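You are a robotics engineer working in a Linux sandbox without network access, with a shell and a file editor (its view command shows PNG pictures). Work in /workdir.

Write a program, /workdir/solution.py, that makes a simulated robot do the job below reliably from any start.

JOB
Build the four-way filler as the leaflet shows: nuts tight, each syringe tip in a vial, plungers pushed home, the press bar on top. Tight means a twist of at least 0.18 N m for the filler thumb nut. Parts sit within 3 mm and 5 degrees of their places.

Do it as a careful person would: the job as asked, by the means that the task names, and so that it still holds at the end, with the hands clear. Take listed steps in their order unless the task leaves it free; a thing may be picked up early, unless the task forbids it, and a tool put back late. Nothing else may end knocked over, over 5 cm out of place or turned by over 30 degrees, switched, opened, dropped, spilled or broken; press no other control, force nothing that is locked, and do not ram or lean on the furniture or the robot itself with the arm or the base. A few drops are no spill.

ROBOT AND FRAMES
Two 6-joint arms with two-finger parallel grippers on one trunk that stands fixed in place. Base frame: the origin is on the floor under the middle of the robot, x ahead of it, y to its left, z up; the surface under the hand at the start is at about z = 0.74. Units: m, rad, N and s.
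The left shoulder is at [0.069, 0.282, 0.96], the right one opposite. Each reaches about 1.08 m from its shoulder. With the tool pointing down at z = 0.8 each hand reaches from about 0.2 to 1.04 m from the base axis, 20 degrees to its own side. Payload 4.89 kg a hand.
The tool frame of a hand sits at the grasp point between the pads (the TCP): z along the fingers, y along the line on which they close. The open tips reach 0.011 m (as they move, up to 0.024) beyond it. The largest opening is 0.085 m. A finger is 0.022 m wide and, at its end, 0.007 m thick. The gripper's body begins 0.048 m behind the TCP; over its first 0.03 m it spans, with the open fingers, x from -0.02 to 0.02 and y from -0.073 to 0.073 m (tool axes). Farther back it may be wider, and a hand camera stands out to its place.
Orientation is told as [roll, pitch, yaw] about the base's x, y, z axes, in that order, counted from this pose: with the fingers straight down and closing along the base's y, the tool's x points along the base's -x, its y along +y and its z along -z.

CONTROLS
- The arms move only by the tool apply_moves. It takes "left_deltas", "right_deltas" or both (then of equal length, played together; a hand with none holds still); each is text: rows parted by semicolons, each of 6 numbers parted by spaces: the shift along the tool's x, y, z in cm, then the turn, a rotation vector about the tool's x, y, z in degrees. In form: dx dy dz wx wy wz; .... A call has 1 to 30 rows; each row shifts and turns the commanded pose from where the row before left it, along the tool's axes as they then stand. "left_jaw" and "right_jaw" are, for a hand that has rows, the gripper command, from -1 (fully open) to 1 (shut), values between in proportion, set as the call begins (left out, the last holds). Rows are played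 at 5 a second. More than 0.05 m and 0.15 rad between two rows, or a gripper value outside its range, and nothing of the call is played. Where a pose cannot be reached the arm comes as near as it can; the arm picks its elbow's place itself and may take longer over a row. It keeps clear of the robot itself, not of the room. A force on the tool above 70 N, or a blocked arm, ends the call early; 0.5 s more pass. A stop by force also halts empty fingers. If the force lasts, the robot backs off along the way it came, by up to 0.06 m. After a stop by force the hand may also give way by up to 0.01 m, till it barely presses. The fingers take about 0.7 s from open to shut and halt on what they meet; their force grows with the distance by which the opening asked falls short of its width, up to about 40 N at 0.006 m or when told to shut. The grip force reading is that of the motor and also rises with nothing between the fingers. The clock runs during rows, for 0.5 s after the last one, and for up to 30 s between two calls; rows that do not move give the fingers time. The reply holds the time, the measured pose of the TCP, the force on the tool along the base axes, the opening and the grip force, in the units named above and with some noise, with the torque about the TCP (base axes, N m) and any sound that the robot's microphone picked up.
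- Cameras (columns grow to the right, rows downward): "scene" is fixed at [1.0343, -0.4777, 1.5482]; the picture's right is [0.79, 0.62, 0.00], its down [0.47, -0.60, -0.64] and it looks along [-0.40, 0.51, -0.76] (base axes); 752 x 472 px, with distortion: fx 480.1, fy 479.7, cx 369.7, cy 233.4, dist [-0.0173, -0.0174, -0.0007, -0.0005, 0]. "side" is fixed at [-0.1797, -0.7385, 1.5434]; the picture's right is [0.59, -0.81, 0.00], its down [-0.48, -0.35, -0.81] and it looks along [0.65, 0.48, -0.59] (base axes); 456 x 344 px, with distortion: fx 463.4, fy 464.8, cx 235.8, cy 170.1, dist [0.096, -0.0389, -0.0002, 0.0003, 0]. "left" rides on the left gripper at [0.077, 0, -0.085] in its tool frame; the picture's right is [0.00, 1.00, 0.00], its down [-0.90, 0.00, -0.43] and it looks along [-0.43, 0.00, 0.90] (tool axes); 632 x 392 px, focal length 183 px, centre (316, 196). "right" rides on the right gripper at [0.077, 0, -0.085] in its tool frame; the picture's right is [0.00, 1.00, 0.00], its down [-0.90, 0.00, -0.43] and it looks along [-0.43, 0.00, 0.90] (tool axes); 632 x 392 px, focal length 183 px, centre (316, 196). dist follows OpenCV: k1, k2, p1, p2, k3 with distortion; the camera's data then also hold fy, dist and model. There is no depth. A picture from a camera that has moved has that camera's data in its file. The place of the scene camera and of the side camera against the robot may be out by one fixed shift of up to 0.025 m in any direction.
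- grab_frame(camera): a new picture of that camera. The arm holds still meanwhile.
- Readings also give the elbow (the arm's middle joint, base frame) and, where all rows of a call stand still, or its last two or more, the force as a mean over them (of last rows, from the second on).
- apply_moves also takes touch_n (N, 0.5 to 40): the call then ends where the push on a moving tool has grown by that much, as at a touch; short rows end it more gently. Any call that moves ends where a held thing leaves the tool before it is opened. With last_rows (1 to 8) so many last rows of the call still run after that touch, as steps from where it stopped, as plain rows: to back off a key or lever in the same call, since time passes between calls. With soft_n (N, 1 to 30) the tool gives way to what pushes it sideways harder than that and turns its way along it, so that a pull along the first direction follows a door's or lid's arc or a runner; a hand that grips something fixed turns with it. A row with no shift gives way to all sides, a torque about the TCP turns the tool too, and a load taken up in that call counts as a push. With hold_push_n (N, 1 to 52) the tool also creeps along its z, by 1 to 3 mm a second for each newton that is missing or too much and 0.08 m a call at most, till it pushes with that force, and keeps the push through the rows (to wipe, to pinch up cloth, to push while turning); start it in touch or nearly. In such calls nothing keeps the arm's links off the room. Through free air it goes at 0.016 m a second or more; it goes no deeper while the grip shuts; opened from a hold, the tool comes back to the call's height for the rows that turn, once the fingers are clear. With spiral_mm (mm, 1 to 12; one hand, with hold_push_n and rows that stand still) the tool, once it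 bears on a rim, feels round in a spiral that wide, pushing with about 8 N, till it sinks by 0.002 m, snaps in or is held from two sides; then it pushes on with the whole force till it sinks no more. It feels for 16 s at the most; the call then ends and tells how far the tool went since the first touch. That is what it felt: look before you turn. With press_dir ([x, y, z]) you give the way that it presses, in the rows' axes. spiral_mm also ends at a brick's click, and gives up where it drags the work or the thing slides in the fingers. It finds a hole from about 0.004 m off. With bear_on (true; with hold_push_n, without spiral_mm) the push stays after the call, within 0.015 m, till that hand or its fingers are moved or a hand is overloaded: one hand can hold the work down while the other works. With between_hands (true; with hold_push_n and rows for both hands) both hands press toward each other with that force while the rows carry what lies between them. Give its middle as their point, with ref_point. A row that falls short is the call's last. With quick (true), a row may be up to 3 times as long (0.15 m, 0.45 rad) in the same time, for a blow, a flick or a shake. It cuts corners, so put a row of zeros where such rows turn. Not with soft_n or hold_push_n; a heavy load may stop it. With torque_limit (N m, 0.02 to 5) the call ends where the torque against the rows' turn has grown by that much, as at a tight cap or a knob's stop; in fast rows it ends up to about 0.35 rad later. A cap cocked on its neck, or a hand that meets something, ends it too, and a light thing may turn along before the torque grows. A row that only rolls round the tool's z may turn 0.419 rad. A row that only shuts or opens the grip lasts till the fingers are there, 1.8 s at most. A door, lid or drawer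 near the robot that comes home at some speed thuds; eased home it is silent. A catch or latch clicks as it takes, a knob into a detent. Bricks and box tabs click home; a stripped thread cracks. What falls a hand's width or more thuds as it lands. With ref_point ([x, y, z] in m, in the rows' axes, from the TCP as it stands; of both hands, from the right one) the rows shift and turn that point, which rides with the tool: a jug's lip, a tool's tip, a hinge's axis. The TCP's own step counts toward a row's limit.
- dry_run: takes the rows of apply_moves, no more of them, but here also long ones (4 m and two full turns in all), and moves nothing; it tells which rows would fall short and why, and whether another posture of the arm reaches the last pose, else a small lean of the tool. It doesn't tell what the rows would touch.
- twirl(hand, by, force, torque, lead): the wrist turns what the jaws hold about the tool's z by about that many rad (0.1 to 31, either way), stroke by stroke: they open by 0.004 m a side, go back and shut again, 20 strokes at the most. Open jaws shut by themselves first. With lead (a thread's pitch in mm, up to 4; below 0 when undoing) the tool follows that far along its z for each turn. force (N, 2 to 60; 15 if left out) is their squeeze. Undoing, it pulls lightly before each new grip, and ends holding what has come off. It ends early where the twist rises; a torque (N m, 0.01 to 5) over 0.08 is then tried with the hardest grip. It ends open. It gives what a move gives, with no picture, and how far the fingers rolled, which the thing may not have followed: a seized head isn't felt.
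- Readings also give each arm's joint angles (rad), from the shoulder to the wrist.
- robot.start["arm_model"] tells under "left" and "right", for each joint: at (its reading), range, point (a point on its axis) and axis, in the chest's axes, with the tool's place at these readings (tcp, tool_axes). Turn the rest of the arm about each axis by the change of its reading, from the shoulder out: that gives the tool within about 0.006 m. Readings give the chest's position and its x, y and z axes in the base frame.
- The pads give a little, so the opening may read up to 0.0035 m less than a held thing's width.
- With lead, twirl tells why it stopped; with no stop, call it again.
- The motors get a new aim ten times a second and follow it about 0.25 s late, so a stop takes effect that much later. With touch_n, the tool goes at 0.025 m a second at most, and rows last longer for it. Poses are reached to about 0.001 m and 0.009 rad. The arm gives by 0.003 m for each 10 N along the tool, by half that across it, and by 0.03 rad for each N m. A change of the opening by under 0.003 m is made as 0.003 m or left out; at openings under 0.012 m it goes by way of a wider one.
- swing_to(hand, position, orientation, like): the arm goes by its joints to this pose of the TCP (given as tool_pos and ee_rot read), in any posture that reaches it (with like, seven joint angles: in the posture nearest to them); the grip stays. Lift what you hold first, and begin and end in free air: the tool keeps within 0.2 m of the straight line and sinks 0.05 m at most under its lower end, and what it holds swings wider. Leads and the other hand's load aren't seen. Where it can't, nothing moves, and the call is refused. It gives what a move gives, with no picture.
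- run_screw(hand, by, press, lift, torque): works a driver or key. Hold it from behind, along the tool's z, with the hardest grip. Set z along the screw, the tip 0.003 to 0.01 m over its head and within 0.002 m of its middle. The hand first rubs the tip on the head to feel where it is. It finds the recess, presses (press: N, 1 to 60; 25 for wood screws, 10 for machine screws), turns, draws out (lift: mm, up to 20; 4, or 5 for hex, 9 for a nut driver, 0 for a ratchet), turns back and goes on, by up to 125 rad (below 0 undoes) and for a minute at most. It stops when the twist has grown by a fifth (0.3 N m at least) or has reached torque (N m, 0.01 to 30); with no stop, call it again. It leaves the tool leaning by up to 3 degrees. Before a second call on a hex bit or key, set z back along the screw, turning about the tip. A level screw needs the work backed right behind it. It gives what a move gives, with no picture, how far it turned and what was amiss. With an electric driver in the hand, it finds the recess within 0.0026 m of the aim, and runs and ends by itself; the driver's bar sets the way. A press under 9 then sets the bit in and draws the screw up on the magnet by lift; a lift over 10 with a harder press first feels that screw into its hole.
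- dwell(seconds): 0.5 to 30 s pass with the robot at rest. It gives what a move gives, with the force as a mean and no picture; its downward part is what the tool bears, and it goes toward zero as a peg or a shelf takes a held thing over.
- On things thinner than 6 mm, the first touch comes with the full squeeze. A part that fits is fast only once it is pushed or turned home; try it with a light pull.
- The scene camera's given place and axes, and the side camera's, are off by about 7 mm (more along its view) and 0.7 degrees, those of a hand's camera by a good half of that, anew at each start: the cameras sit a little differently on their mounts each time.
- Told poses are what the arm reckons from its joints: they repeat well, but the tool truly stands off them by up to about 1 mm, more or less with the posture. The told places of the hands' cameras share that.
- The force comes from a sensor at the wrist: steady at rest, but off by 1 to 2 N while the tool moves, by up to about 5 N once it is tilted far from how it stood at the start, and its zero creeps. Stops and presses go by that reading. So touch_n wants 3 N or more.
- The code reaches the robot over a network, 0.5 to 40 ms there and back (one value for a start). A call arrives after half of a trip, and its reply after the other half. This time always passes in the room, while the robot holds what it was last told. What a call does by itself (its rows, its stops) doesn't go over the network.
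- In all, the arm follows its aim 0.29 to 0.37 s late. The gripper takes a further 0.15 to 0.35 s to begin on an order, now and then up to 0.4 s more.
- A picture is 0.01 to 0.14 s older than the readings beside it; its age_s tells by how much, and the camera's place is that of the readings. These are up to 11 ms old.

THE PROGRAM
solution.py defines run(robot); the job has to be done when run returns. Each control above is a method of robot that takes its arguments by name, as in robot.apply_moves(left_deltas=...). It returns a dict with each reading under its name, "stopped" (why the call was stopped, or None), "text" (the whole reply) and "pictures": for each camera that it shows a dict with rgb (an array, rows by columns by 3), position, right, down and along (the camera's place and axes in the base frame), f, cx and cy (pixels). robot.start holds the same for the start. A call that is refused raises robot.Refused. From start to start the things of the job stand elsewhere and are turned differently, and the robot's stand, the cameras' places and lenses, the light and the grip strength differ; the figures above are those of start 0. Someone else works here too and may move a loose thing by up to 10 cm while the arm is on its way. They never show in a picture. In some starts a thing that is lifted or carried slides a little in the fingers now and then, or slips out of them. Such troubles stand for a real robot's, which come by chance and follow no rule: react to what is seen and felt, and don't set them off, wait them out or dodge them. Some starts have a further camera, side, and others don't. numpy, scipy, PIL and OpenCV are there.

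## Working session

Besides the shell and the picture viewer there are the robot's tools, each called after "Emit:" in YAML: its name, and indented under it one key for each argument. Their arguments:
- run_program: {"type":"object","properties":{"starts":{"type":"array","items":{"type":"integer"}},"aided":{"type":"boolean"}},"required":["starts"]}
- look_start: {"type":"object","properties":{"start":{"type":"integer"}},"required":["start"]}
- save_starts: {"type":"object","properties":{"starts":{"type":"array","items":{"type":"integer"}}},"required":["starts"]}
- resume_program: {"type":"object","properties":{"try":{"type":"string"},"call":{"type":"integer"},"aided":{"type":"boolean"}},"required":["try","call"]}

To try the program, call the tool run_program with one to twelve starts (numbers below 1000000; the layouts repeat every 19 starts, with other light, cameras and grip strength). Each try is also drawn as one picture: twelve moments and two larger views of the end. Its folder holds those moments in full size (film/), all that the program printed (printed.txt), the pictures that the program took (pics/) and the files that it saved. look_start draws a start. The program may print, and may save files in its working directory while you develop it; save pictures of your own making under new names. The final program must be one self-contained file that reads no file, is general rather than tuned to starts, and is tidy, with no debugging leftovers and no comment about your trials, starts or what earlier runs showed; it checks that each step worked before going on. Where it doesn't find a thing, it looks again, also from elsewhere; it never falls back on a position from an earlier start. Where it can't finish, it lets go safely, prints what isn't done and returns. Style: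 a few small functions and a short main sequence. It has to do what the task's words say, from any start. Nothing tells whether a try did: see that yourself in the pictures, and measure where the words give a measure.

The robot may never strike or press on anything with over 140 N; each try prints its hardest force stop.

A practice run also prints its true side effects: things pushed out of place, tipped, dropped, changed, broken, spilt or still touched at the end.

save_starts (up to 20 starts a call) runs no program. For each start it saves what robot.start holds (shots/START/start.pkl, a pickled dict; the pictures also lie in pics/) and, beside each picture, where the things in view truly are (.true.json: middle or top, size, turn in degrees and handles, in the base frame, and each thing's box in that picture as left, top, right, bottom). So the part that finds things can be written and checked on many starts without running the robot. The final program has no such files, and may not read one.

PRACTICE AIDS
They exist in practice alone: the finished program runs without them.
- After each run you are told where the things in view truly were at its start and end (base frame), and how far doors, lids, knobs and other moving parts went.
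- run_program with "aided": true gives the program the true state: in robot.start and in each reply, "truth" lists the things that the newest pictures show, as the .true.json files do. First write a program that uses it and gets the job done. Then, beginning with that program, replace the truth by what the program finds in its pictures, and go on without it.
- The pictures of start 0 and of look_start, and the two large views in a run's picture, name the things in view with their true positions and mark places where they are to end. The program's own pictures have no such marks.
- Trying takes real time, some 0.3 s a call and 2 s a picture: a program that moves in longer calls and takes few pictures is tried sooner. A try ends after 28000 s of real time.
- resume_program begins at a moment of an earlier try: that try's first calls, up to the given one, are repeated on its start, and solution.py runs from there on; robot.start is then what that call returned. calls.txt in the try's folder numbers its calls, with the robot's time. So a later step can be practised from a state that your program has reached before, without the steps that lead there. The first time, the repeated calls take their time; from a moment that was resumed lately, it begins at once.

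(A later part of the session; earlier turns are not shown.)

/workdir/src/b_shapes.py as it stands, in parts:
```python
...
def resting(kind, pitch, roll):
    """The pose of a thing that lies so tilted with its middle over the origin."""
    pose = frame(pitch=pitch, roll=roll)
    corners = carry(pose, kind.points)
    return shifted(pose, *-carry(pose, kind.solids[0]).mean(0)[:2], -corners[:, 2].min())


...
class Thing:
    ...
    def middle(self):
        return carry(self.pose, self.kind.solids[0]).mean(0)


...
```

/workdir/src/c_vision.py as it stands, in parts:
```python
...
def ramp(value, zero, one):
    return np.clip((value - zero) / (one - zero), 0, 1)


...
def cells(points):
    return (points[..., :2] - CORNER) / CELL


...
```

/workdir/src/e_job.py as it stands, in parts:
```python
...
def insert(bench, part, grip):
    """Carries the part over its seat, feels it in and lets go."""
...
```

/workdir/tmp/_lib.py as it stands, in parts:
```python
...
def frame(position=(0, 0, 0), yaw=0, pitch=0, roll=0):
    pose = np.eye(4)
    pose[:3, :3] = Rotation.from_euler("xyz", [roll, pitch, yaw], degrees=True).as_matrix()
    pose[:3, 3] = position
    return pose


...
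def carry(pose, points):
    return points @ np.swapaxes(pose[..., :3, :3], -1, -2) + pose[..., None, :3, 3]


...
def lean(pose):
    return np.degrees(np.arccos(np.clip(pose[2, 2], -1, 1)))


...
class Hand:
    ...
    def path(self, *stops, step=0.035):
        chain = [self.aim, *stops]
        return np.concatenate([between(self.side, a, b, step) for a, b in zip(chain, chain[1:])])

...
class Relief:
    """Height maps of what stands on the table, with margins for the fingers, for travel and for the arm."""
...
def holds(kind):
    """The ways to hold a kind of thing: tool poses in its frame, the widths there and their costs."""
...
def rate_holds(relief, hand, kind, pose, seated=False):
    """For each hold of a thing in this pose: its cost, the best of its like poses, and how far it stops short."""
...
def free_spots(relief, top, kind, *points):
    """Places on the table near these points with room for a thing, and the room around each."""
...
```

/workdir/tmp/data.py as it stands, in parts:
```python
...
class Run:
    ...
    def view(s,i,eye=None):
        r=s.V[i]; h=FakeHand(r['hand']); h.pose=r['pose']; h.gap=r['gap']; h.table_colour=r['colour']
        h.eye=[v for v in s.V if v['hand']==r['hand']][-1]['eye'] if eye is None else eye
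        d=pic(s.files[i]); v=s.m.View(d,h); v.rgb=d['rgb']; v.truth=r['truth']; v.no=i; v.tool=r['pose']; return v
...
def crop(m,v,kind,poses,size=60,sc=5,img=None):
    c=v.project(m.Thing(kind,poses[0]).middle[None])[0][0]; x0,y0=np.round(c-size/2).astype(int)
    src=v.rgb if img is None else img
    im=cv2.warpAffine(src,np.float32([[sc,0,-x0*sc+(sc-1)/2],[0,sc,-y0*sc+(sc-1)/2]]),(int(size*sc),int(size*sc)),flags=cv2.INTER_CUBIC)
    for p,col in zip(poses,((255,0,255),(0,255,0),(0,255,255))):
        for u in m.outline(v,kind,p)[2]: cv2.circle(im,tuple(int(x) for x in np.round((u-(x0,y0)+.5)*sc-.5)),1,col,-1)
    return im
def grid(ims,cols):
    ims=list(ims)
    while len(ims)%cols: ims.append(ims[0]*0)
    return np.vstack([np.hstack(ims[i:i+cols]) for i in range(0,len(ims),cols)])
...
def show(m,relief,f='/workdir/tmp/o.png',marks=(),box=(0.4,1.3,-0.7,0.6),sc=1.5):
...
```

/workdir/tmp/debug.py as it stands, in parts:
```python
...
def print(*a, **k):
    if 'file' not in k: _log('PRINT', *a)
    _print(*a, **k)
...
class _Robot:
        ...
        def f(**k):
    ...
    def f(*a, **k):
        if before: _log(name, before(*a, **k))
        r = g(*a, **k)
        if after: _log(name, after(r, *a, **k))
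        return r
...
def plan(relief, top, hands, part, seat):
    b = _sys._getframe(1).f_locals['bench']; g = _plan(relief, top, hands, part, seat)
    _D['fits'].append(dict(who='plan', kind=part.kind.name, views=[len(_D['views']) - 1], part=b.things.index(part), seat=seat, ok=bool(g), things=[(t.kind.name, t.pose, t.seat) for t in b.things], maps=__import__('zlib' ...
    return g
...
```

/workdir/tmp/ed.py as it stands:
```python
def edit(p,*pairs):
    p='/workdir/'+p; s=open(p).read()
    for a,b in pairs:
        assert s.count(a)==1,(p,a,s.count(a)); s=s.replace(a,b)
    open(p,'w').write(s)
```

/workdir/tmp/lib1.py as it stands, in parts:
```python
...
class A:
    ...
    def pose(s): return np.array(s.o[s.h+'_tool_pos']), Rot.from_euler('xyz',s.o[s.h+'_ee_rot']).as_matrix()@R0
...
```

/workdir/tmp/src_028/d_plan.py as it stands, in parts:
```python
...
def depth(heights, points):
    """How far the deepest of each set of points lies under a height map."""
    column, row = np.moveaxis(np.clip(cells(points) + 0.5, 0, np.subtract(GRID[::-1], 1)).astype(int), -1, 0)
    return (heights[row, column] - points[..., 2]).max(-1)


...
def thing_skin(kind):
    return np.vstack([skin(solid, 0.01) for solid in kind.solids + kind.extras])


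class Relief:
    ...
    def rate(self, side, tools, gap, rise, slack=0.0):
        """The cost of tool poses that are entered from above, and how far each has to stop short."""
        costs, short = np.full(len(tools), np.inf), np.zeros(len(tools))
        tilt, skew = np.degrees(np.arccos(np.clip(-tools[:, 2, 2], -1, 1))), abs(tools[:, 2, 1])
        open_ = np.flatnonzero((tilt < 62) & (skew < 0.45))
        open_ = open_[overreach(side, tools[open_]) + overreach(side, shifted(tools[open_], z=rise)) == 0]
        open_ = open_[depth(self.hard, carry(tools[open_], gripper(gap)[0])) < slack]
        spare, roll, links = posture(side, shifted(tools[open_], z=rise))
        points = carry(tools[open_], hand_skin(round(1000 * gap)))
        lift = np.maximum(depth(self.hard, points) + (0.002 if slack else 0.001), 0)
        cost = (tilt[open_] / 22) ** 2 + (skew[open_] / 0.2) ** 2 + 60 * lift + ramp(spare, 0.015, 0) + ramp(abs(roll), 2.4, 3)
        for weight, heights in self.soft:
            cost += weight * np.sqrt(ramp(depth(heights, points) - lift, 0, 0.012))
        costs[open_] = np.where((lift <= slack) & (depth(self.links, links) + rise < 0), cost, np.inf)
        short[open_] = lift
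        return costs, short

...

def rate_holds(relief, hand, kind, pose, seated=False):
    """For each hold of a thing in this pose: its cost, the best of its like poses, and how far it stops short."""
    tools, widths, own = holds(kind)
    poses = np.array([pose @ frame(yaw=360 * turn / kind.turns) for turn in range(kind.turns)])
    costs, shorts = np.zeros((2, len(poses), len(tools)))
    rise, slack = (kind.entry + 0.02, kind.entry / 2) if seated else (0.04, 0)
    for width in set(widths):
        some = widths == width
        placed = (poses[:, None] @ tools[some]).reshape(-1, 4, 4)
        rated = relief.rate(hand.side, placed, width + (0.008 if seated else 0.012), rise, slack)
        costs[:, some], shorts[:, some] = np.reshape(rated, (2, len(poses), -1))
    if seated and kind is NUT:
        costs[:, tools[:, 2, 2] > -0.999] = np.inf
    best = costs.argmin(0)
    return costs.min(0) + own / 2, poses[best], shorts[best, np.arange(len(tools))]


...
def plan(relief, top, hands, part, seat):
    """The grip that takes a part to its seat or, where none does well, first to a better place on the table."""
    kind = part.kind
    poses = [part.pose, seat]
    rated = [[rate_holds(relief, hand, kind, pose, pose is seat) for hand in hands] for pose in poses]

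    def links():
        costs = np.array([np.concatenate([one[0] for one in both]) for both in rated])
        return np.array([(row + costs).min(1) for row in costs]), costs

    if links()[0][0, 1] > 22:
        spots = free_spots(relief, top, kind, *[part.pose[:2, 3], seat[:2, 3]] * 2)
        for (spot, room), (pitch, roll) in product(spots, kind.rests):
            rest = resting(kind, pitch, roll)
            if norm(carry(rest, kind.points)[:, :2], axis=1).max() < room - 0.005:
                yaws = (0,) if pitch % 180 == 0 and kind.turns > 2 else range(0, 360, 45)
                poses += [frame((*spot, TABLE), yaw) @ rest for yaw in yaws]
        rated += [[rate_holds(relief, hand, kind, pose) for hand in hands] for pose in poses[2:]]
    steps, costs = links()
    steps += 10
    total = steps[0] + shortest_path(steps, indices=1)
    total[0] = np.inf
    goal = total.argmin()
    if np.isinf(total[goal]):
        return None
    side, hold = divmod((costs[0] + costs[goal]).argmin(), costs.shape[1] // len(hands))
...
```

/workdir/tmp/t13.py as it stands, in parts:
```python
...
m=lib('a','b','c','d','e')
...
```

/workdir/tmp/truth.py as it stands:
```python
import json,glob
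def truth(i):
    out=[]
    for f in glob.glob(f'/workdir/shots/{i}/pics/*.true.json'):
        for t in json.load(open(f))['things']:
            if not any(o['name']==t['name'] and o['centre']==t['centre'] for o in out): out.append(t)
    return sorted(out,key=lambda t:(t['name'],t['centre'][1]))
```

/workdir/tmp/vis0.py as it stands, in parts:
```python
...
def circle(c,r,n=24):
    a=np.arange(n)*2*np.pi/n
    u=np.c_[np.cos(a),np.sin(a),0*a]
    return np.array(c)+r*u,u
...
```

```bash
cd /workdir && cat >> tmp/data.py <<'E'
def state(m,R,f):
    """planner state of a logged plan call: things, part, relief, top, hands"""
    import zlib,types
    racks,felt,top=pickle.loads(zlib.decompress(f['maps']))
    things=[m.Thing(R.K[k],p,s) for k,p,s in f['things']]; part=things[f['part']]
    return things,part,m.Relief([t for t in things if t is not part],racks,felt),top,[types.SimpleNamespace(side=s,name=n) for s,n in((1,'left'),(-1,'right'))]
E
cat > tmp/t19.py <<'E'
from t13 import *
R=Run(m,'runs/029_start32'); f=[f for f in R.F if f['who']=='plan' and not f['ok']][0]
things,part,relief,top,H=state(m,R,f); K=part.kind
print(part.pose.round(3))
tools,w,own=m.holds(K)
for h in H:
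    c,p,s=m.rate_holds(relief,h,K,part.pose); print(h.name,np.isfinite(c).sum(),c.min(),sorted(set(np.round([m.lean(t) for t in tools[np.isfinite(c)]]))))
print(sorted(set(np.round([m.lean(t) for t in tools]))))
sp=list(m.free_spots(relief,top,K,*[part.pose[:2,3],f['seat'][:2,3]]*2)); print(sp)
for spot,room in sp:
  for r in K.rests:
    rest=m.resting(K,*r)
    for h in H:
        c=np.min([m.rate_holds(relief,h,K,m.frame((*spot,m.TABLE),y)@rest)[0] for y in range(0,360,45)],0); print(spot,r,h.name,sorted(set(int(m.lean(t)+.5) for t in tools[np.isfinite(c)])))
a=show(m,relief,None,[s for s,r in sp]+[part.pose[:2,3]],sc=1.2)
ims=[crop(m,R.view(i),K,[part.pose],size=100,sc=1.8) for i in (99,100,101)]
b=np.vstack(ims)[:,:,::-1]; cv2.imwrite('tmp/o.png',np.hstack([a,b[:a.shape[0]]]) if a.shape[0]<=b.shape[0] else np.hstack([a[:b.shape[0]],b]))
E
python3 tmp/t19.py
```

```text
[[ 0.99  -0.14   0.     0.892]
 [-0.14  -0.99   0.    -0.125]
 [ 0.    -0.    -1.     0.758]
 [ 0.     0.     0.     1.   ]]
left 4 3.331900636627246 [np.float64(30.0), np.float64(45.0)]
right 16 0.5245261428108222 [np.float64(0.0), np.float64(15.0), np.float64(30.0), np.float64(45.0)]
[np.float64(0.0), np.float64(15.0), np.float64(30.0), np.float64(45.0), np.float64(60.0), np.float64(75.0), np.float64(90.0), np.float64(105.0), np.float64(120.0), np.float64(135.0), np.float64(150.0), np.float64(165.0), np.float64(180.0)]
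[(array([ 0.758, -0.146]), np.float32(0.054)), (array([ 0.802, -0.348]), np.float32(0.05393179)), (array([ 0.704, -0.038]), np.float32(0.078)), (array([ 0.638, -0.148]), np.float32(0.054362796))]
[ 0.758 -0.146] (0, 0) left [120, 135, 150, 165, 180]
[ 0.758 -0.146] (0, 0) right [120, 135, 150, 165, 180]
[ 0.758 -0.146] (90, 0) left [30, 45, 60, 75, 90, 105, 120, 135, 150]
[ 0.758 -0.146] (90, 0) right [30, 45, 60, 75, 90, 105, 120, 135, 150]
[ 0.758 -0.146] (180, 0) left [0, 15, 30, 45]
[ 0.758 -0.146] (180, 0) right [0, 15, 30, 45]
[ 0.802 -0.348] (0, 0) left []
[ 0.802 -0.348] (0, 0) right [120, 135, 150, 165, 180]
[ 0.802 -0.348] (90, 0) left []
[ 0.802 -0.348] (90, 0) right [30, 45, 60, 75, 90, 105, 120, 135, 150]
[ 0.802 -0.348] (180, 0) left []
[ 0.802 -0.348] (180, 0) right [0, 15, 30, 45]
[ 0.704 -0.038] (0, 0) left [120, 135, 150, 165, 180]
[ 0.704 -0.038] (0, 0) right [120, 135, 150, 165, 180]
[ 0.704 -0.038] (90, 0) left [30, 45, 60, 75, 90, 105, 120, 135, 150]
[ 0.704 -0.038] (90, 0) right [30, 45, 60, 75, 90, 105, 120, 135, 150]
[ 0.704 -0.038] (180, 0) left [0, 15, 30, 45]
[ 0.704 -0.038] (180, 0) right [0, 15, 30, 45]
[ 0.638 -0.148] (0, 0) left [120, 135, 150, 165, 180]
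[ 0.638 -0.148] (0, 0) right [120, 135, 150, 165, 180]
[ 0.638 -0.148] (90, 0) left [30, 45, 60, 75, 90, 105, 120, 135, 150]
[ 0.638 -0.148] (90, 0) right [30, 45, 60, 75, 90, 105, 120, 135, 150]
[ 0.638 -0.148] (180, 0) left [0, 15, 30, 45]
[ 0.638 -0.148] (180, 0) right [0, 15, 30, 45]
```

```bash
cd /workdir && cat >> tmp/t19.py <<'E'
print('seat',f['seat'][:3,3],[np.isfinite(m.rate_holds(relief,h,K,f['seat'],True)[0]).sum() for h in H])
for t in things: print(t.kind.name,t.middle.round(3),round(m.lean(t.pose)),t.seat is not None,end='; ')
E
python3 tmp/t19.py | tail -2; sed -n '/PRINT/,$p' runs/029_start32/log.txt | grep found | head -8 | cut -c1-200
```

```text
seat [ 0.884 -0.247  0.895] [np.int64(0), np.int64(7)]
leaflet [ 1.049 -0.194  0.874] 0 False; base [ 0.779 -0.247  0.751] 0 False; plate [ 0.779 -0.247  0.885] 0 True; upright [ 0.674 -0.247  0.813] 0 True; upright [ 0.884 -0.247  0.813] 0 True; nut [ 0.674 -0.247  0.9  ] 0 True; vial [ 0.799 -0.247  0.773] 0 True; vial [ 0.719 -0.247  0.773] 0 True; vial [ 0.759 -0.247  0.773] 0 True; vial [ 0.839 -0.247  0.773] 0 True; bar [ 0.603 -0.438  0.75 ] 0 False; plunger [0.695 0.213 0.789] 0 False; plunger [0.702 0.069 0.79 ] 0 False; plunger [0.7   0.117 0.79 ] 0 False; plunger [0.697 0.165 0.79 ] 0 False; barrel [0.794 0.126 0.793] 0 False; barrel [0.792 0.078 0.793] 0 False; barrel [0.798 0.222 0.793] 0 False; barrel [0.796 0.174 0.793] 0 False; nut [ 0.892 -0.125  0.746] 180 False;  318   928   found bar 1.89[,603.1,-438.1,750.1]L0 
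 318   928   found plunger 1.25[694.6,213.4,789.5]L0 1.23[702.5,68.8,789.5]L0 1.17[699.6,116.8,789.5]L0 1.13[697.4,165.3,789.5]L0 
 318   928   found barrel 1.39[793.9,126.4,793.,]L0 1.32[792.3,78.4,793.,]L0 1.31[797.9,222.,793.,]L0 1.27[795.9,174.1,793.,]L0 
 318   928   found nut 1.38[,892.7,-125.7,746.7]L180 
 324   966   found nut 1.32[,892.5,-125.2,746.4]L180 
 373  1066   found bar 1.93[,603.,-438.2,750.7]L0 
 373  1066   found plunger 1.27[702.4,69.2,789.5]L0 1.22[694.3,212.9,789.5]L0 1.13[697.6,165.,789.5]L0 1.05[699.7,117.1,789.5]L0 
 373  1066   found barrel 1.37[791.9,78.6,793.,]L0 1.35[793.8,126.5,793.,]L0 1.19[797.6,222.2,793.,]L0 1.14[795.8,174.1,793.,]L0 
```

View /workdir/tmp/o.png

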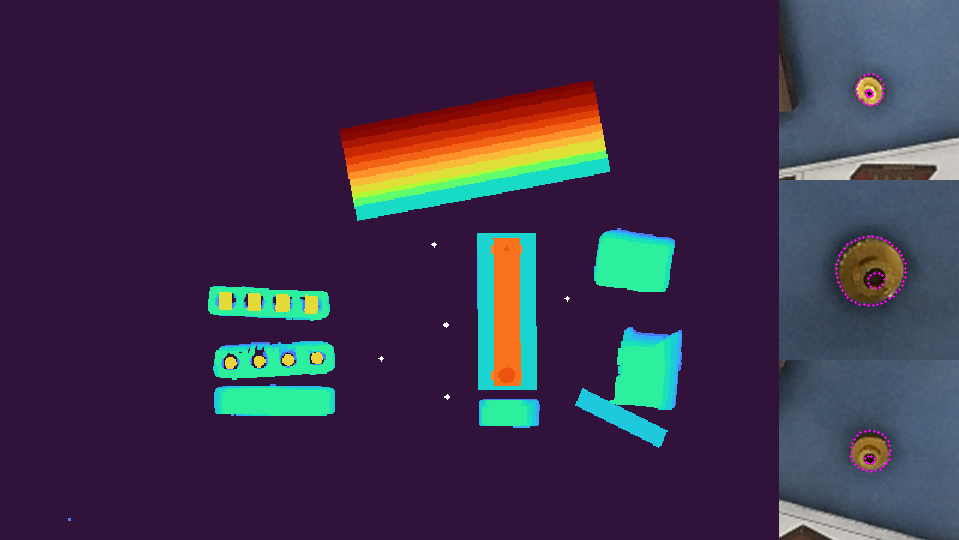

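```bash
cd /workdir && cat > tmp/t20.py <<'E'
from t13 import *
R=Run(m,'runs/029_start32'); f=[f for f in R.F if f['who']=='plan' and not f['ok']][0]
things,part,relief,top,H=state(m,R,f); K=part.kind
sp=m.shortest_path
def spy(steps,indices):
    r=sp(steps,indices=indices); print(steps.shape,steps[0].round(0),steps[1].round(0),r.round(0),sep='\n'); return r
m.shortest_path=spy
print(m.plan(relief,top,H,part,f['seat']))
E
python3 tmp/t20.py
```

```text
(42, 42)
[11. inf inf inf inf inf inf inf inf inf inf 12. inf inf inf inf inf inf inf inf inf 12. inf inf inf inf inf inf inf inf inf 12. inf inf inf inf inf inf inf inf inf 12.]
[inf 10. 10. inf inf inf inf inf inf inf inf inf 10. inf inf inf inf inf inf inf inf inf 10. inf inf inf inf inf inf inf inf inf 10. inf inf inf inf inf inf inf inf inf]
[inf  0. 10. 40. 31. 31. 30. 31. 40. 40. 40. inf 10. 40. 40. 40. 40. 31. 30. 31. 31. inf 10. 32. 34. 40. 32. 31. 30. 31. 31. inf 10. 31. 30. 30. 30. 31. 32. 40. 40. inf]
None
```

```bash
cd /workdir && python3 - <<'E'
import sys; sys.path.insert(0,'tmp')
from ed import edit
edit('src/d_plan.py',
("+ 60 * lift + ramp(spare, 0.015, 0) + ramp(abs(roll), 2.4, 3)\n","+ ramp(spare, 0.015, 0) + ramp(abs(roll), 2.4, 3)\n        cost += 4 * lift / max(slack, 0.001)\n"),
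("def rate_holds(relief, hand, kind, pose, seated=False):","def rate_holds(relief, hand, kind, pose, slack=0.0, seated=False):"),
("    rise, slack = (kind.entry + 0.02, kind.entry / 2) if seated else (0.04, 0)\n","    rise = kind.entry + 0.02 if seated else 0.04\n"),
("""    rated = [[rate_holds(relief, hand, kind, pose, pose is seat) for hand in hands] for pose in poses]
""","""    rated = [[rate_holds(relief, hand, kind, part.pose) for hand in hands],
             [rate_holds(relief, hand, kind, seat, kind.entry / 2, seated=True) for hand in hands]]
"""),
("rate_holds(relief, hand, kind, pose) for hand in hands] for pose in poses[2:]]","rate_holds(relief, hand, kind, pose, 0.006) for hand in hands] for pose in poses[2:]]"))
E
cat > tmp/t21.py <<'E'
# random fallen poses: does the planner get the part to its seat?
from t13 import *
import time,collections
rng=np.random.default_rng(int(sys.argv[2]) if len(sys.argv)>2 else 0); K={k.name:k for k in m.PARTS}[sys.argv[1]]
LIE={'vial':[(90,0),(180,0)],'upright':[(90,0),(0,90)],'plate':[(0,0),(180,0)],'nut':[(45,0),(90,0),(180,0),(0,0)],'barrel':[(86,0),(0,84)],'plunger':[(87,0)],'bar':[(0,90),(0,180),(0,0)]}[K.name]
res=collections.defaultdict(list); t0=time.time()
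for s in (0,1,5,6,8,9,12,13,16):
    R=Run(m,f'runs/028_start{s}'); F=[f for f in R.F if f['who']=='plan' and f['kind']==K.name and f['ok']]
    for lie in LIE:
        f=F[rng.integers(len(F))]; things,part,relief,top,H=state(m,R,f); a=part.pose[:2,3].copy()
        for _ in range(500):
            xy=a+(f['seat'][:2,3]-a)*rng.random()+rng.normal(0,.04,2)
            pose=m.frame((*xy,m.TABLE),rng.random()*360)@m.resting(K,*lie)
            if m.depth(relief.all,m.carry(pose,m.thing_skin(K)))<0.0005: break
        part.pose=pose; out=''
        for n in range(4):
            g=m.plan(relief,top,H,part,f['seat'])
            if g is None: out+='X'; break
            out+='S' if g.seated else 'r'
            if g.seated: break
            part.pose=g.goal
        res[lie].append(out+(f'({s}:{xy.round(2)})' if out[-1]!='S' else ''))
for k,v in res.items(): print(K.name,k,*v)
print(f'{time.time()-t0:.0f}s')
E
(for k in nut vial bar plate; do python3 tmp/t21.py $k; done > tmp/a.txt 2>&1 &) ; for k in upright barrel plunger; do python3 tmp/t21.py $k; done; sleep 100; cat tmp/a.txt
```

```text
upright (90, 0) X(0:[ 0.84 -0.16]) rS X(5:[ 0.83 -0.34]) X(6:[ 0.83 -0.18]) X(8:[ 0.98 -0.21]) X(9:[ 0.75 -0.18]) rS rS X(16:[ 0.72 -0.14])
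upright (0, 90) S S X(5:[ 0.89 -0.22]) S S S S S X(16:[ 0.83 -0.02])
21s
barrel (86, 0) S rS S X(6:[0.84 0.31]) rS rS X(12:[1.01 0.06]) S X(16:[0.84 0.11])
barrel (0, 84) S S X(5:[0.92 0.02]) X(6:[0.8  0.14]) S S rS rS X(16:[0.7  0.13])
16s
plunger (87, 0) S X(1:[ 0.78 -0.07]) rS X(6:[0.76 0.11]) X(8:[0.82 0.09]) S X(12:[ 0.95 -0.01]) S S
11s
```

```bash
cd /workdir && cat tmp/a.txt; ps aux | grep t21 | head -3; uptime
```

```text
nut (45, 0) rS S S S rS S rS rS rS
nut (90, 0) rS rrS X(5:[ 0.87 -0.18]) rrS rS rS rrS rrS rS
nut (180, 0) rrS rrS rrS rrS rrS rrS rrS rrS rrS
nut (0, 0) S S S S S S S S S
157s
agent     7033  0.0  0.0   4320  2692 ?        S    04:06   0:00 grep t21
 04:06:29 up  7:47,  0 users,  load average: 1.03, 0.64, 0.69
```

```bash
cd /workdir && python3 - <<'E'
import sys; sys.path.insert(0,'tmp')
from ed import edit
edit('tmp/t21.py',("            if g is None: out+='X'; break\n","""            if g is None:
                out+='X'; c=sum(np.isfinite(m.rate_holds(relief,h,K,part.pose)[0]).sum() for h in H)
                im=show(m,relief,None,box=(.3,1.3,-.8,.8),sc=1); pts=m.cells(m.carry(part.pose,m.thing_skin(K))); top_=m.cells(m.carry(part.pose,K.pinches[0][0][None,:3,3]))[0]
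                for p in pts: cv2.circle(im,(int(799-p[1]),int(499-p[0])),0,(255,255,255))
                cv2.circle(im,(int(799-top_[1]),int(499-top_[0])),3,(255,0,255),-1)
                im=im[50:400,150:650].copy(); cv2.putText(im,f'{K.name} {s} {lie} step{n} holds {c}',(5,20),0,.6,(255,255,255)); IM.append(im); break
"""),("res=collections","IM=[]; res=collections"),("print(f'{time","IM and cv2.imwrite(f'tmp/o_{K.name}.png',grid(IM[:9],3))\nprint(f'{time"))
E
python3 tmp/t21.py upright >/dev/null; cat tmp/a.txt | tail -n +6
```

```text
(no output)
```

View /workdir/tmp/o_upright.png

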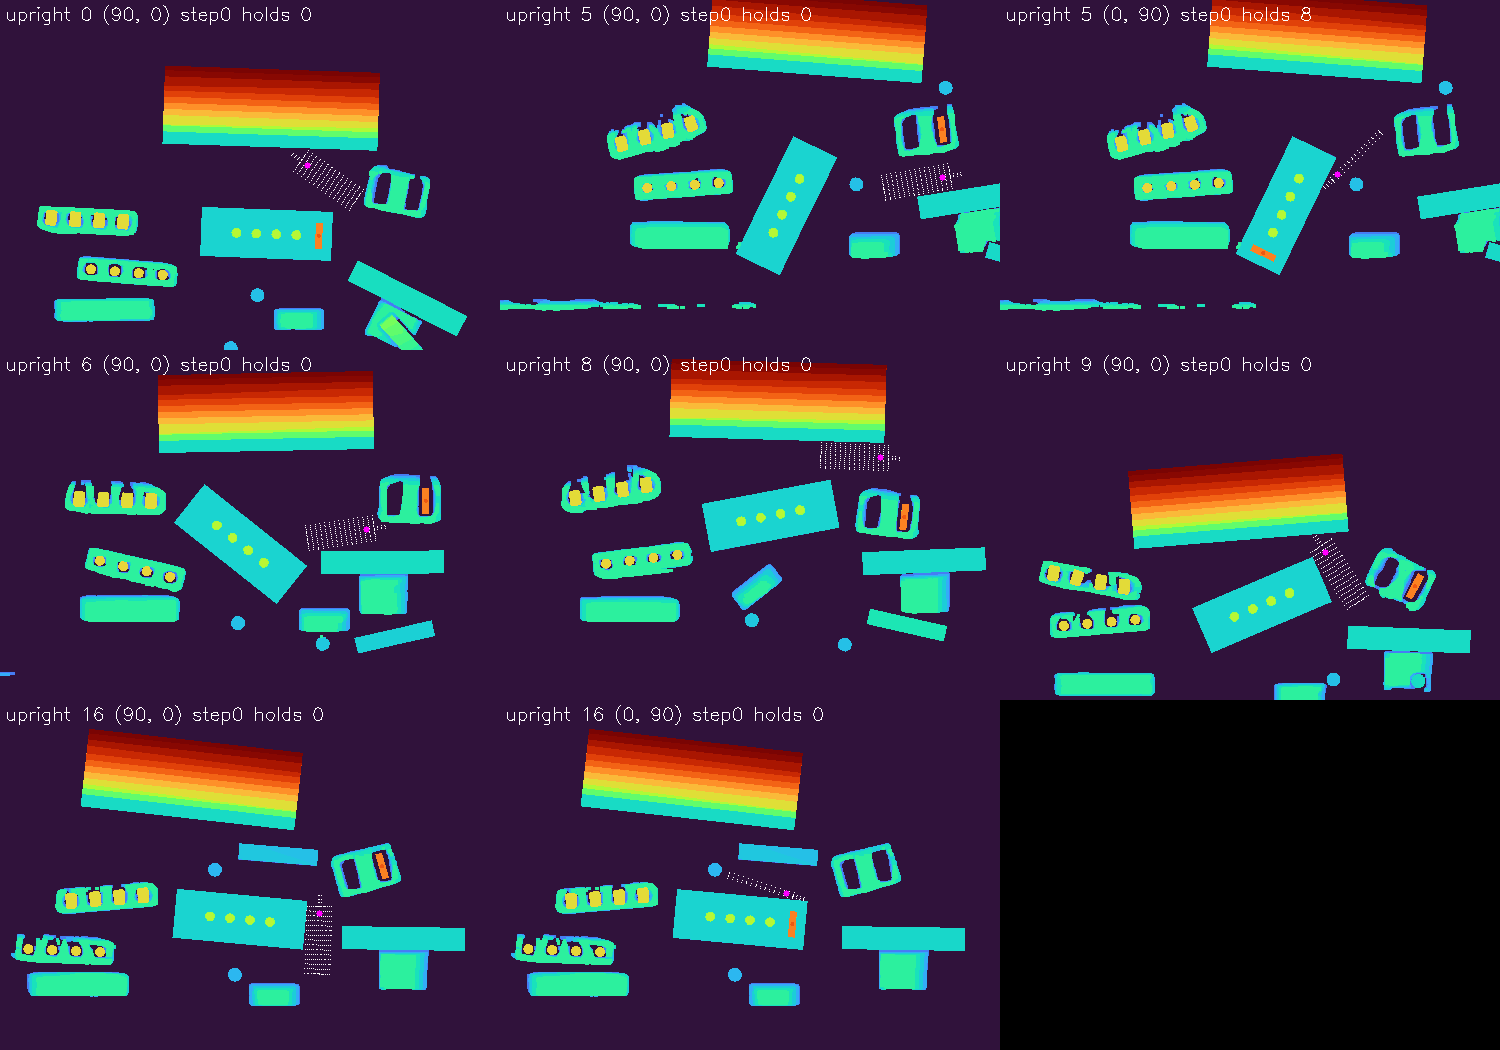

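```bash
cd /workdir && ls && cat build.sh && wc -l src/*.py && cat tmp/a.txt | tail -30
```

```text
build.sh
pics
runs
shots
solution.py
src
start0
tmp
#!/bin/bash
# build.sh [debug]
cd /workdir
python3 - "$@" <<'P'
import glob,sys
s='\n\n'.join(open(f).read() for f in sorted(glob.glob('src/*.py')))
if len(sys.argv)>1: s+=open('tmp/debug.py').read()
compile(s,'solution.py','exec'); open('solution.py','w').write(s); print(len(s.split('\n')),'lines')
P
  184 src/a_motion.py
  135 src/b_shapes.py
  356 src/c_vision.py
  223 src/d_plan.py
  423 src/e_job.py
 1321 total
nut (45, 0) rS S S S rS S rS rS rS
nut (90, 0) rS rrS X(5:[ 0.87 -0.18]) rrS rS rS rrS rrS rS
nut (180, 0) rrS rrS rrS rrS rrS rrS rrS rrS rrS
nut (0, 0) S S S S S S S S S
157s
vial (90, 0) rS rS X(5:[1.02 0.12]) S S rS rS S rS
vial (180, 0) rS rS rS rS rS rS rS rS rS
56s
```

```bash
cd /workdir && cat src/a_motion.py src/b_shapes.py
```

```text
"""Builds the four-way filler.

The hand cameras find the parts, a planner picks a hand and a grasp for each,
and every part is felt into its seat and checked before the next one is fetched.
Lengths are in metres, angles in degrees, poses are 4 x 4 matrices in the base frame.
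"""
from contextlib import suppress
from dataclasses import dataclass, field
from functools import lru_cache
from itertools import product

import cv2
import numpy as np
from numpy.linalg import inv, norm
from scipy import ndimage
from scipy.sparse.csgraph import shortest_path
from scipy.spatial.transform import Rotation

TABLE = 0.74
DOWN = np.diag([-1.0, 1.0, -1.0, 1.0])


class Setback(Exception):
    """A step did not work out."""


# ------------------------------------------------------------------ poses

def frame(position=(0, 0, 0), yaw=0, pitch=0, roll=0):
    pose = np.eye(4)
    pose[:3, :3] = Rotation.from_euler("xyz", [roll, pitch, yaw], degrees=True).as_matrix()
    pose[:3, 3] = position
    return pose


def twist(step):
    """The pose made of a shift and a rotation vector (rad)."""
    pose = np.eye(4)
    pose[:3, :3] = cv2.Rodrigues(np.array(step[3:], float))[0]
    pose[:3, 3] = step[:3]
    return pose


def untwist(pose):
    return np.r_[pose[:3, 3], Rotation.from_matrix(pose[:3, :3]).as_rotvec()]


def shifted(pose, x=0.0, y=0.0, z=0.0):
    pose = pose.copy()
    pose[..., :3, 3] += (x, y, z)
    return pose


def carry(pose, points):
    return points @ np.swapaxes(pose[..., :3, :3], -1, -2) + pose[..., None, :3, 3]


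def unit(vectors):
    return vectors / np.maximum(norm(vectors, axis=-1, keepdims=True), 1e-12)


def heading(pose):
    return np.degrees(np.arctan2(pose[1, 0], pose[0, 0]))


def lean(pose):
    return np.degrees(np.arccos(np.clip(pose[2, 2], -1, 1)))


def apart(a, b):
    return norm(a[:2, 3] - b[:2, 3])


# ------------------------------------------------------------------ arms

def posture(side, tools):
    """For tool poses: the arm's spare reach, the wrist's roll (rad) and points in its links."""
    along = tools[..., :3, 2]
    shoulder = np.array([0.06, 0.42 * side, 0.96])
    wrist = tools[..., :3, 3] - 0.242 * along
    x, y = np.moveaxis((wrist - shoulder)[..., :2], -1, 0)
    swing = np.arctan2(y, x) + side * np.arcsin(0.134 / np.maximum(np.hypot(x, y), 0.135))
    across = np.stack([-np.sin(swing), np.cos(swing), 0 * swing], -1)
    out = unit(np.cross(along, across))
    knuckle = wrist - 0.1 * out
    forearm = knuckle + side * 0.134 * across
    span = norm(forearm - shoulder, axis=-1, keepdims=True)
    ray = (forearm - shoulder) / span
    rise = np.sqrt(np.maximum(0.409 ** 2 - span ** 2 / 4, 0))
    elbow = (forearm + shoulder) / 2 + rise * np.cross(ray, across)
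    camera_side = tools[..., :3, 0]
    roll = np.arctan2((camera_side * np.cross(along, out)).sum(-1), -(camera_side * out).sum(-1))
    links = [wrist, knuckle, (knuckle + forearm) / 2]
    links += [forearm + share * (elbow - forearm) for share in (0, 0.15, 0.3, 0.5)]
    return np.minimum(0.808 - span[..., 0], span[..., 0] - 0.2), roll, np.stack(links, -2)


def overreach(side, tools):
    """How far tool poses lie beyond the arm's reach or the wrist's stop."""
    spare, roll, _ = posture(side, tools)
    return np.maximum(np.maximum(-spare, 0.1 * (abs(roll) - 2.95)), 0)


def between(side, start, goal, step):
    """Tool poses on the straight way to the goal; the wrist stays off its stop."""
    roll = posture(side, start)[1] - posture(side, goal)[1]
    rest = untwist(goal @ twist([0, 0, 0, 0, 0, -roll]) @ inv(start))[3:]
    way = goal[:3, 3] - start[:3, 3]
    count = int(np.ceil(max(norm(way) / step, (abs(roll) + norm(rest)) / (4 * step), 1) - 1e-6))
    shares = np.arange(1, count + 1)[:, None] / count
    poses = np.tile(np.eye(4), (count, 1, 1))
    poses[:, :3, :3] = (Rotation.from_rotvec(shares * rest).as_matrix() @ start[:3, :3]
                        @ Rotation.from_rotvec(shares * [0, 0, roll]).as_matrix())
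    poses[:, :3, 3] = start[:3, 3] + shares * way
    return poses


class Hand:
    """One arm with its gripper and camera."""

    def __init__(self, robot, name):
        self.robot, self.name = robot, name
        self.side = 1 if name == "left" else -1
        self.home = frame((0.4, 0.55 * self.side, 1.08)) @ DOWN
        self.eye = np.eye(4)                # correction of the camera's told place
        self.table_colour = np.float32([100, 120, 145])
        self.opening = 0.085
        self.load = self.hold = None        # the thing in the fingers and its pose in the tool frame
        self.origin = None                  # where that thing was taken from
        self.snapped = False
        self.read(robot.start)

    def read(self, reply):
        roll, pitch, yaw = np.degrees(reply[self.name + "_ee_rot"])
        self.aim = self.pose = frame(reply[self.name + "_tool_pos"], yaw, pitch, roll) @ DOWN
        self.gap = reply[self.name + "_finger_gap"]
        self.stopped = reply["stopped"] or ""
        self.snapped |= "heard: snap" in reply["text"]

    def call(self, control, **arguments):
        try:
            self.read(control(**arguments))
        except self.robot.Refused as refusal:
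            raise Setback(f"the {self.name} arm refused a move: {refusal}") from refusal

    def play(self, poses, **feel):
        """Runs through tool poses; with a way to feel, only up to a touch."""
        for first in range(0, len(poses), 30):
            chain = [self.aim, *poses[first:first + 30]]
            steps = [untwist(inv(a) @ b) for a, b in zip(chain, chain[1:])]
            rows = ";".join(" ".join(f"{v:.4f}" for v in np.r_[100 * s[:3], np.degrees(s[3:])]) for s in steps)
            jaw = float(np.clip(1 - self.opening / 0.0425, -1, 1))
            self.call(self.robot.apply_moves, **{self.name + "_deltas": rows, self.name + "_jaw": jaw}, **feel)
            if self.load and ("left the tool" in self.stopped or self.gap < 0.004):
                part, self.load = self.load, None
                part.pose = self.pose @ self.hold
                raise Setback(f"the {part.kind.name} slipped out of the fingers")
            if self.stopped and not feel:
                raise Setback(f"the {self.name} arm was stopped: {self.stopped}")
            if self.stopped:
                return
            miss = untwist(inv(chain[-1]) @ self.pose)
            if norm(miss[:3]) < 0.003 and norm(miss[3:]) < 0.03:
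                self.aim = chain[-1] @ twist(0.25 * miss)

    def path(self, *stops, step=0.035):
        chain = [self.aim, *stops]
        return np.concatenate([between(self.side, a, b, step) for a, b in zip(chain, chain[1:])])

    def move(self, *stops, step=0.035, **feel):
        self.play(self.path(*stops, step=step), **feel)

    def lower(self, goal, force, slow=0.006):
        """Goes down to the goal, slowly at the end; returns how far over it a touch has stopped it."""
        near = shifted(goal, z=np.clip(self.aim[2, 3] - goal[2, 3], 0, slow))
        self.play([*self.path(near, step=0.004), *between(self.side, near, goal, 0.001)], touch_n=force)
        return self.pose[2, 3] - goal[2, 3]

    def set_jaws(self, opening):
        self.opening = opening
        self.play([self.aim] * 2)

    def look(self):
        return View(self.robot.grab_frame(camera=self.name)["pictures"][self.name], self)
# ------------------------------------------------------------------ shapes

def prism(outline, low, high):
    """The corners of an upright convex solid, from millimetres."""
    return np.array([(x, y, z) for z in (low, high) for x, y in outline]) / 1000


def box(length, width, low, high, x=0):
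    return prism([(x + i * length / 2, j * width / 2) for i, j in ((1, 1), (-1, 1), (-1, -1), (1, -1))], low, high)


def disc(diameter, low, high, x=0):
    angles = np.arange(16) * np.pi / 8
    return prism(np.c_[x + diameter / 2 * np.cos(angles), diameter / 2 * np.sin(angles)], low, high)


def rounded(length, width, low, high):
    angles = (np.arange(16) + 0.5) * np.pi / 8
    ring = np.c_[np.cos(angles), np.sin(angles)]
    return prism(4 * ring + np.sign(ring) * (length / 2 - 4, width / 2 - 4), low, high)


def skin(solid, spacing):
    """Points spread over the surface of a prism."""
    low, high = np.split(solid, 2)
    around = np.r_[0, np.cumsum(norm(np.roll(low, -1, 0) - low, axis=1))]
    stations = np.linspace(0, around[-1], int(around[-1] / spacing) + 4)
    if len(low) < 8:
        stations = np.union1d(stations, around)
    ring = np.stack([np.interp(stations, around, np.r_[axis, axis[0]]) for axis in low.T], 1)
    rise = high[0] - low[0]
    wall = [ring + share * rise for share in np.linspace(0, 1, int(np.ceil(norm(rise) / spacing)) + 1)]
    face = (ring[::2] + low.mean(0)) / 2
    return np.vstack([*wall, face, face + rise])


def fingertip(gap):
    """How far the fingertips reach beyond the TCP."""
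    return np.sqrt(0.0575 ** 2 - (gap / 2 - 0.0057) ** 2) - 0.0334


def gripper(gap):
    """The gripper's solids in the tool frame: those of both fingers, the palm and the camera."""
    y, z = 500 * gap, 1000 * fingertip(gap)
    finger = [([(y, z), (y + 7.5, z), (y + 7.5, z - 38), (y, z - 38)], 11),
              ([(y + 7, z - 5), (y + 13, z - 6), (y + 14, z - 32), (y + 7, z - 32)], 9),
              ([(y + 7, z - 28), (y + 16, z - 28), (y + 32, z - 48), (y + 32, z - 58), (y + 7, z - 58)], 14),
              ([(y + 1, z - 39), (y + 15, z - 39), (21, -80), (7, -80)], 20),
              ([(y + 18, z - 48), (y + 32, z - 48), (y / 4 + 62, -66), (y / 4 + 62, -93), (30, -90)], 14)]
    solids = [prism(outline, -half, half)[:, [2, 0, 1]] * (1, sign, 1) for outline, half in finger for sign in (1, -1)]
    return solids + [disc(80, -200, -60), box(50, 48, -118, -72, x=77)]


def resting(kind, pitch, roll):
    """The pose of a thing that lies so tilted with its middle over the origin."""
    pose = frame(pitch=pitch, roll=roll)
    corners = carry(pose, kind.points)
    return shifted(pose, *-carry(pose, kind.solids[0]).mean(0)[:2], -corners[:, 2].min())


def pinch(width, z, x=0, yaw=0, roll=0):
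    """A place to hold a thing, from millimetres: the pads close along the y axis of this frame."""
    return frame((x / 1000, 0, z / 1000), yaw, roll=roll), width / 1000


@dataclass(eq=False)
class Kind:
    """A kind of thing. Its frame has the origin under the middle of its foot and x along the filler."""
    name: str
    colour: str
    solids: list                                # its shape, as far as it has that colour
    extras: list = field(default_factory=list)  # the rest of its shape
    holes: list = field(default_factory=list)
    mark: tuple = None                          # colour and points of what tells its top
    turns: int = 2                              # headings in which it is the same
    shelf: float = 0.0                          # height over the table at which it stands when supplied
    falls: tuple = ()                           # (pitch, roll) of the other ways in which it can lie
    rests: tuple = ()                           # (pitch, roll) in which it may be set down for a new grip
    pinches: tuple = ()
    bite: float = 0.008                         # how far the fingertips should go beyond a pinch
    slide: float = 0.005                        # how far it may slide in the fingers, to be left free under it
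    places: tuple = (0,)                        # its seats along the base (mm)
    level: float = 0.0                          # height of its foot in the seat
    entry: float = 0.0                          # depth of the seat
    play: float = 0.001                         # how far beside the seat it still finds in

    @property
    def points(self):
        return np.vstack(self.solids + self.extras)


@dataclass(eq=False)
class Thing:
    kind: Kind
    pose: np.ndarray
    seat: np.ndarray = None                     # its pose on the base, once it is in its seat
    done: bool = False

    @property
    def middle(self):
        return carry(self.pose, self.kind.solids[0]).mean(0)


ROW = (-60, -20, 20, 60)
ENDS = (-105, 105)
LEAFLET = Kind("leaflet", "white", [prism([(0, 2), (152, 266), (154, 266), (2, 2)], -214, 214)[:, [0, 2, 1]]])
BASE = Kind("base", "walnut", [box(260, 96, 0, 22)],
            holes=[disc(19.2, 22, 22, x) for x in ROW] + [box(13, 51, 22, 22, x) for x in ENDS],
            pinches=(pinch(18.5, 19.5, 120.7, 90), pinch(18.5, 19.5, 120.7, -90)), bite=0.003)
VIAL = Kind("vial", "glass", [disc(18, 0, 54), disc(14, 54, 66)], mark=("glass", disc(10, 56, 64)), turns=24,
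            falls=((90, 0),), rests=((0, 0), (90, 0)), pinches=(pinch(18, 38),), bite=0.016, slide=0.018,
            places=ROW, level=0.006, entry=0.016, play=0.0008)
UPRIGHT = Kind("upright", "red", [box(12, 50, 0, 135)], [disc(6, 135, 157)], mark=("white", disc(1, 142, 152)),
               shelf=0.006, falls=((90, 0), (0, 90)), rests=((0, 0), (90, 0)),
               pinches=(pinch(12, 120, yaw=90), pinch(50, 120)), bite=0.016, slide=0.022,
               places=ENDS, level=0.006, entry=0.016, play=0.0006)
PLATE = Kind("plate", "white", [box(244, 44, 0, 8)], holes=[disc(18.5, 0, 8, x) for x in ROW],
             shelf=0.016, rests=((0, 0),), pinches=(pinch(44, 4), pinch(44, 4, 20)),
             level=0.141, entry=0.022, play=0.0008)
NUT = Kind("nut", "brass", [disc(26, 7, 16), disc(13, 0, 7)], holes=[disc(6, 16, 16), disc(6, 0, 0)], turns=24,
           falls=((45, 0), (90, 0), (180, 0)), rests=((0, 0), (90, 0), (180, 0)), pinches=(pinch(26, 11.5),),
           places=ENDS, level=0.155, entry=0.008, play=0.0013)
BARREL = Kind("barrel", "white", [disc(17.4, 10, 84), rounded(21, 29, 84, 86), disc(4, 0, 10)],
              shelf=0.006, falls=((90, 0), (0, 90)), rests=((90, 0), (0, 90)),
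              pinches=(pinch(29, 85), pinch(21, 85, yaw=90)), places=ROW, level=0.065, entry=0.074, play=0.0008)
PLUNGER = Kind("plunger", "purple", [disc(10, 0, 87), disc(18, 87, 89.5)], turns=24,
               shelf=0.006, falls=((90, 0),), rests=((90, 0),), pinches=(pinch(18, 88),), bite=0.016,
               places=ROW, level=0.0755, entry=0.0755, play=0.0012)
BAR = Kind("bar", "green", [box(156, 30, 0, 18)], mark=("white", box(30, 1, 18, 18)),
           shelf=0.008, falls=((0, 90), (0, 180)), rests=((0, 0), (0, 90), (0, 180), (90, 0)),
           pinches=(pinch(30, 9), pinch(30, 9, 35), pinch(18, 9, 35, roll=90), pinch(18, 9, 35, roll=-90)),
           level=0.16, entry=0.005, play=0.0007)
FLANGE = Kind("flange", "milky", [rounded(21, 29, 86, 86)])
THUMB = Kind("thumb rest", "purple", [disc(10, 86, 98), disc(18, 98, 100)])
PARTS = (VIAL, UPRIGHT, PLATE, NUT, BARREL, PLUNGER, BAR)
```

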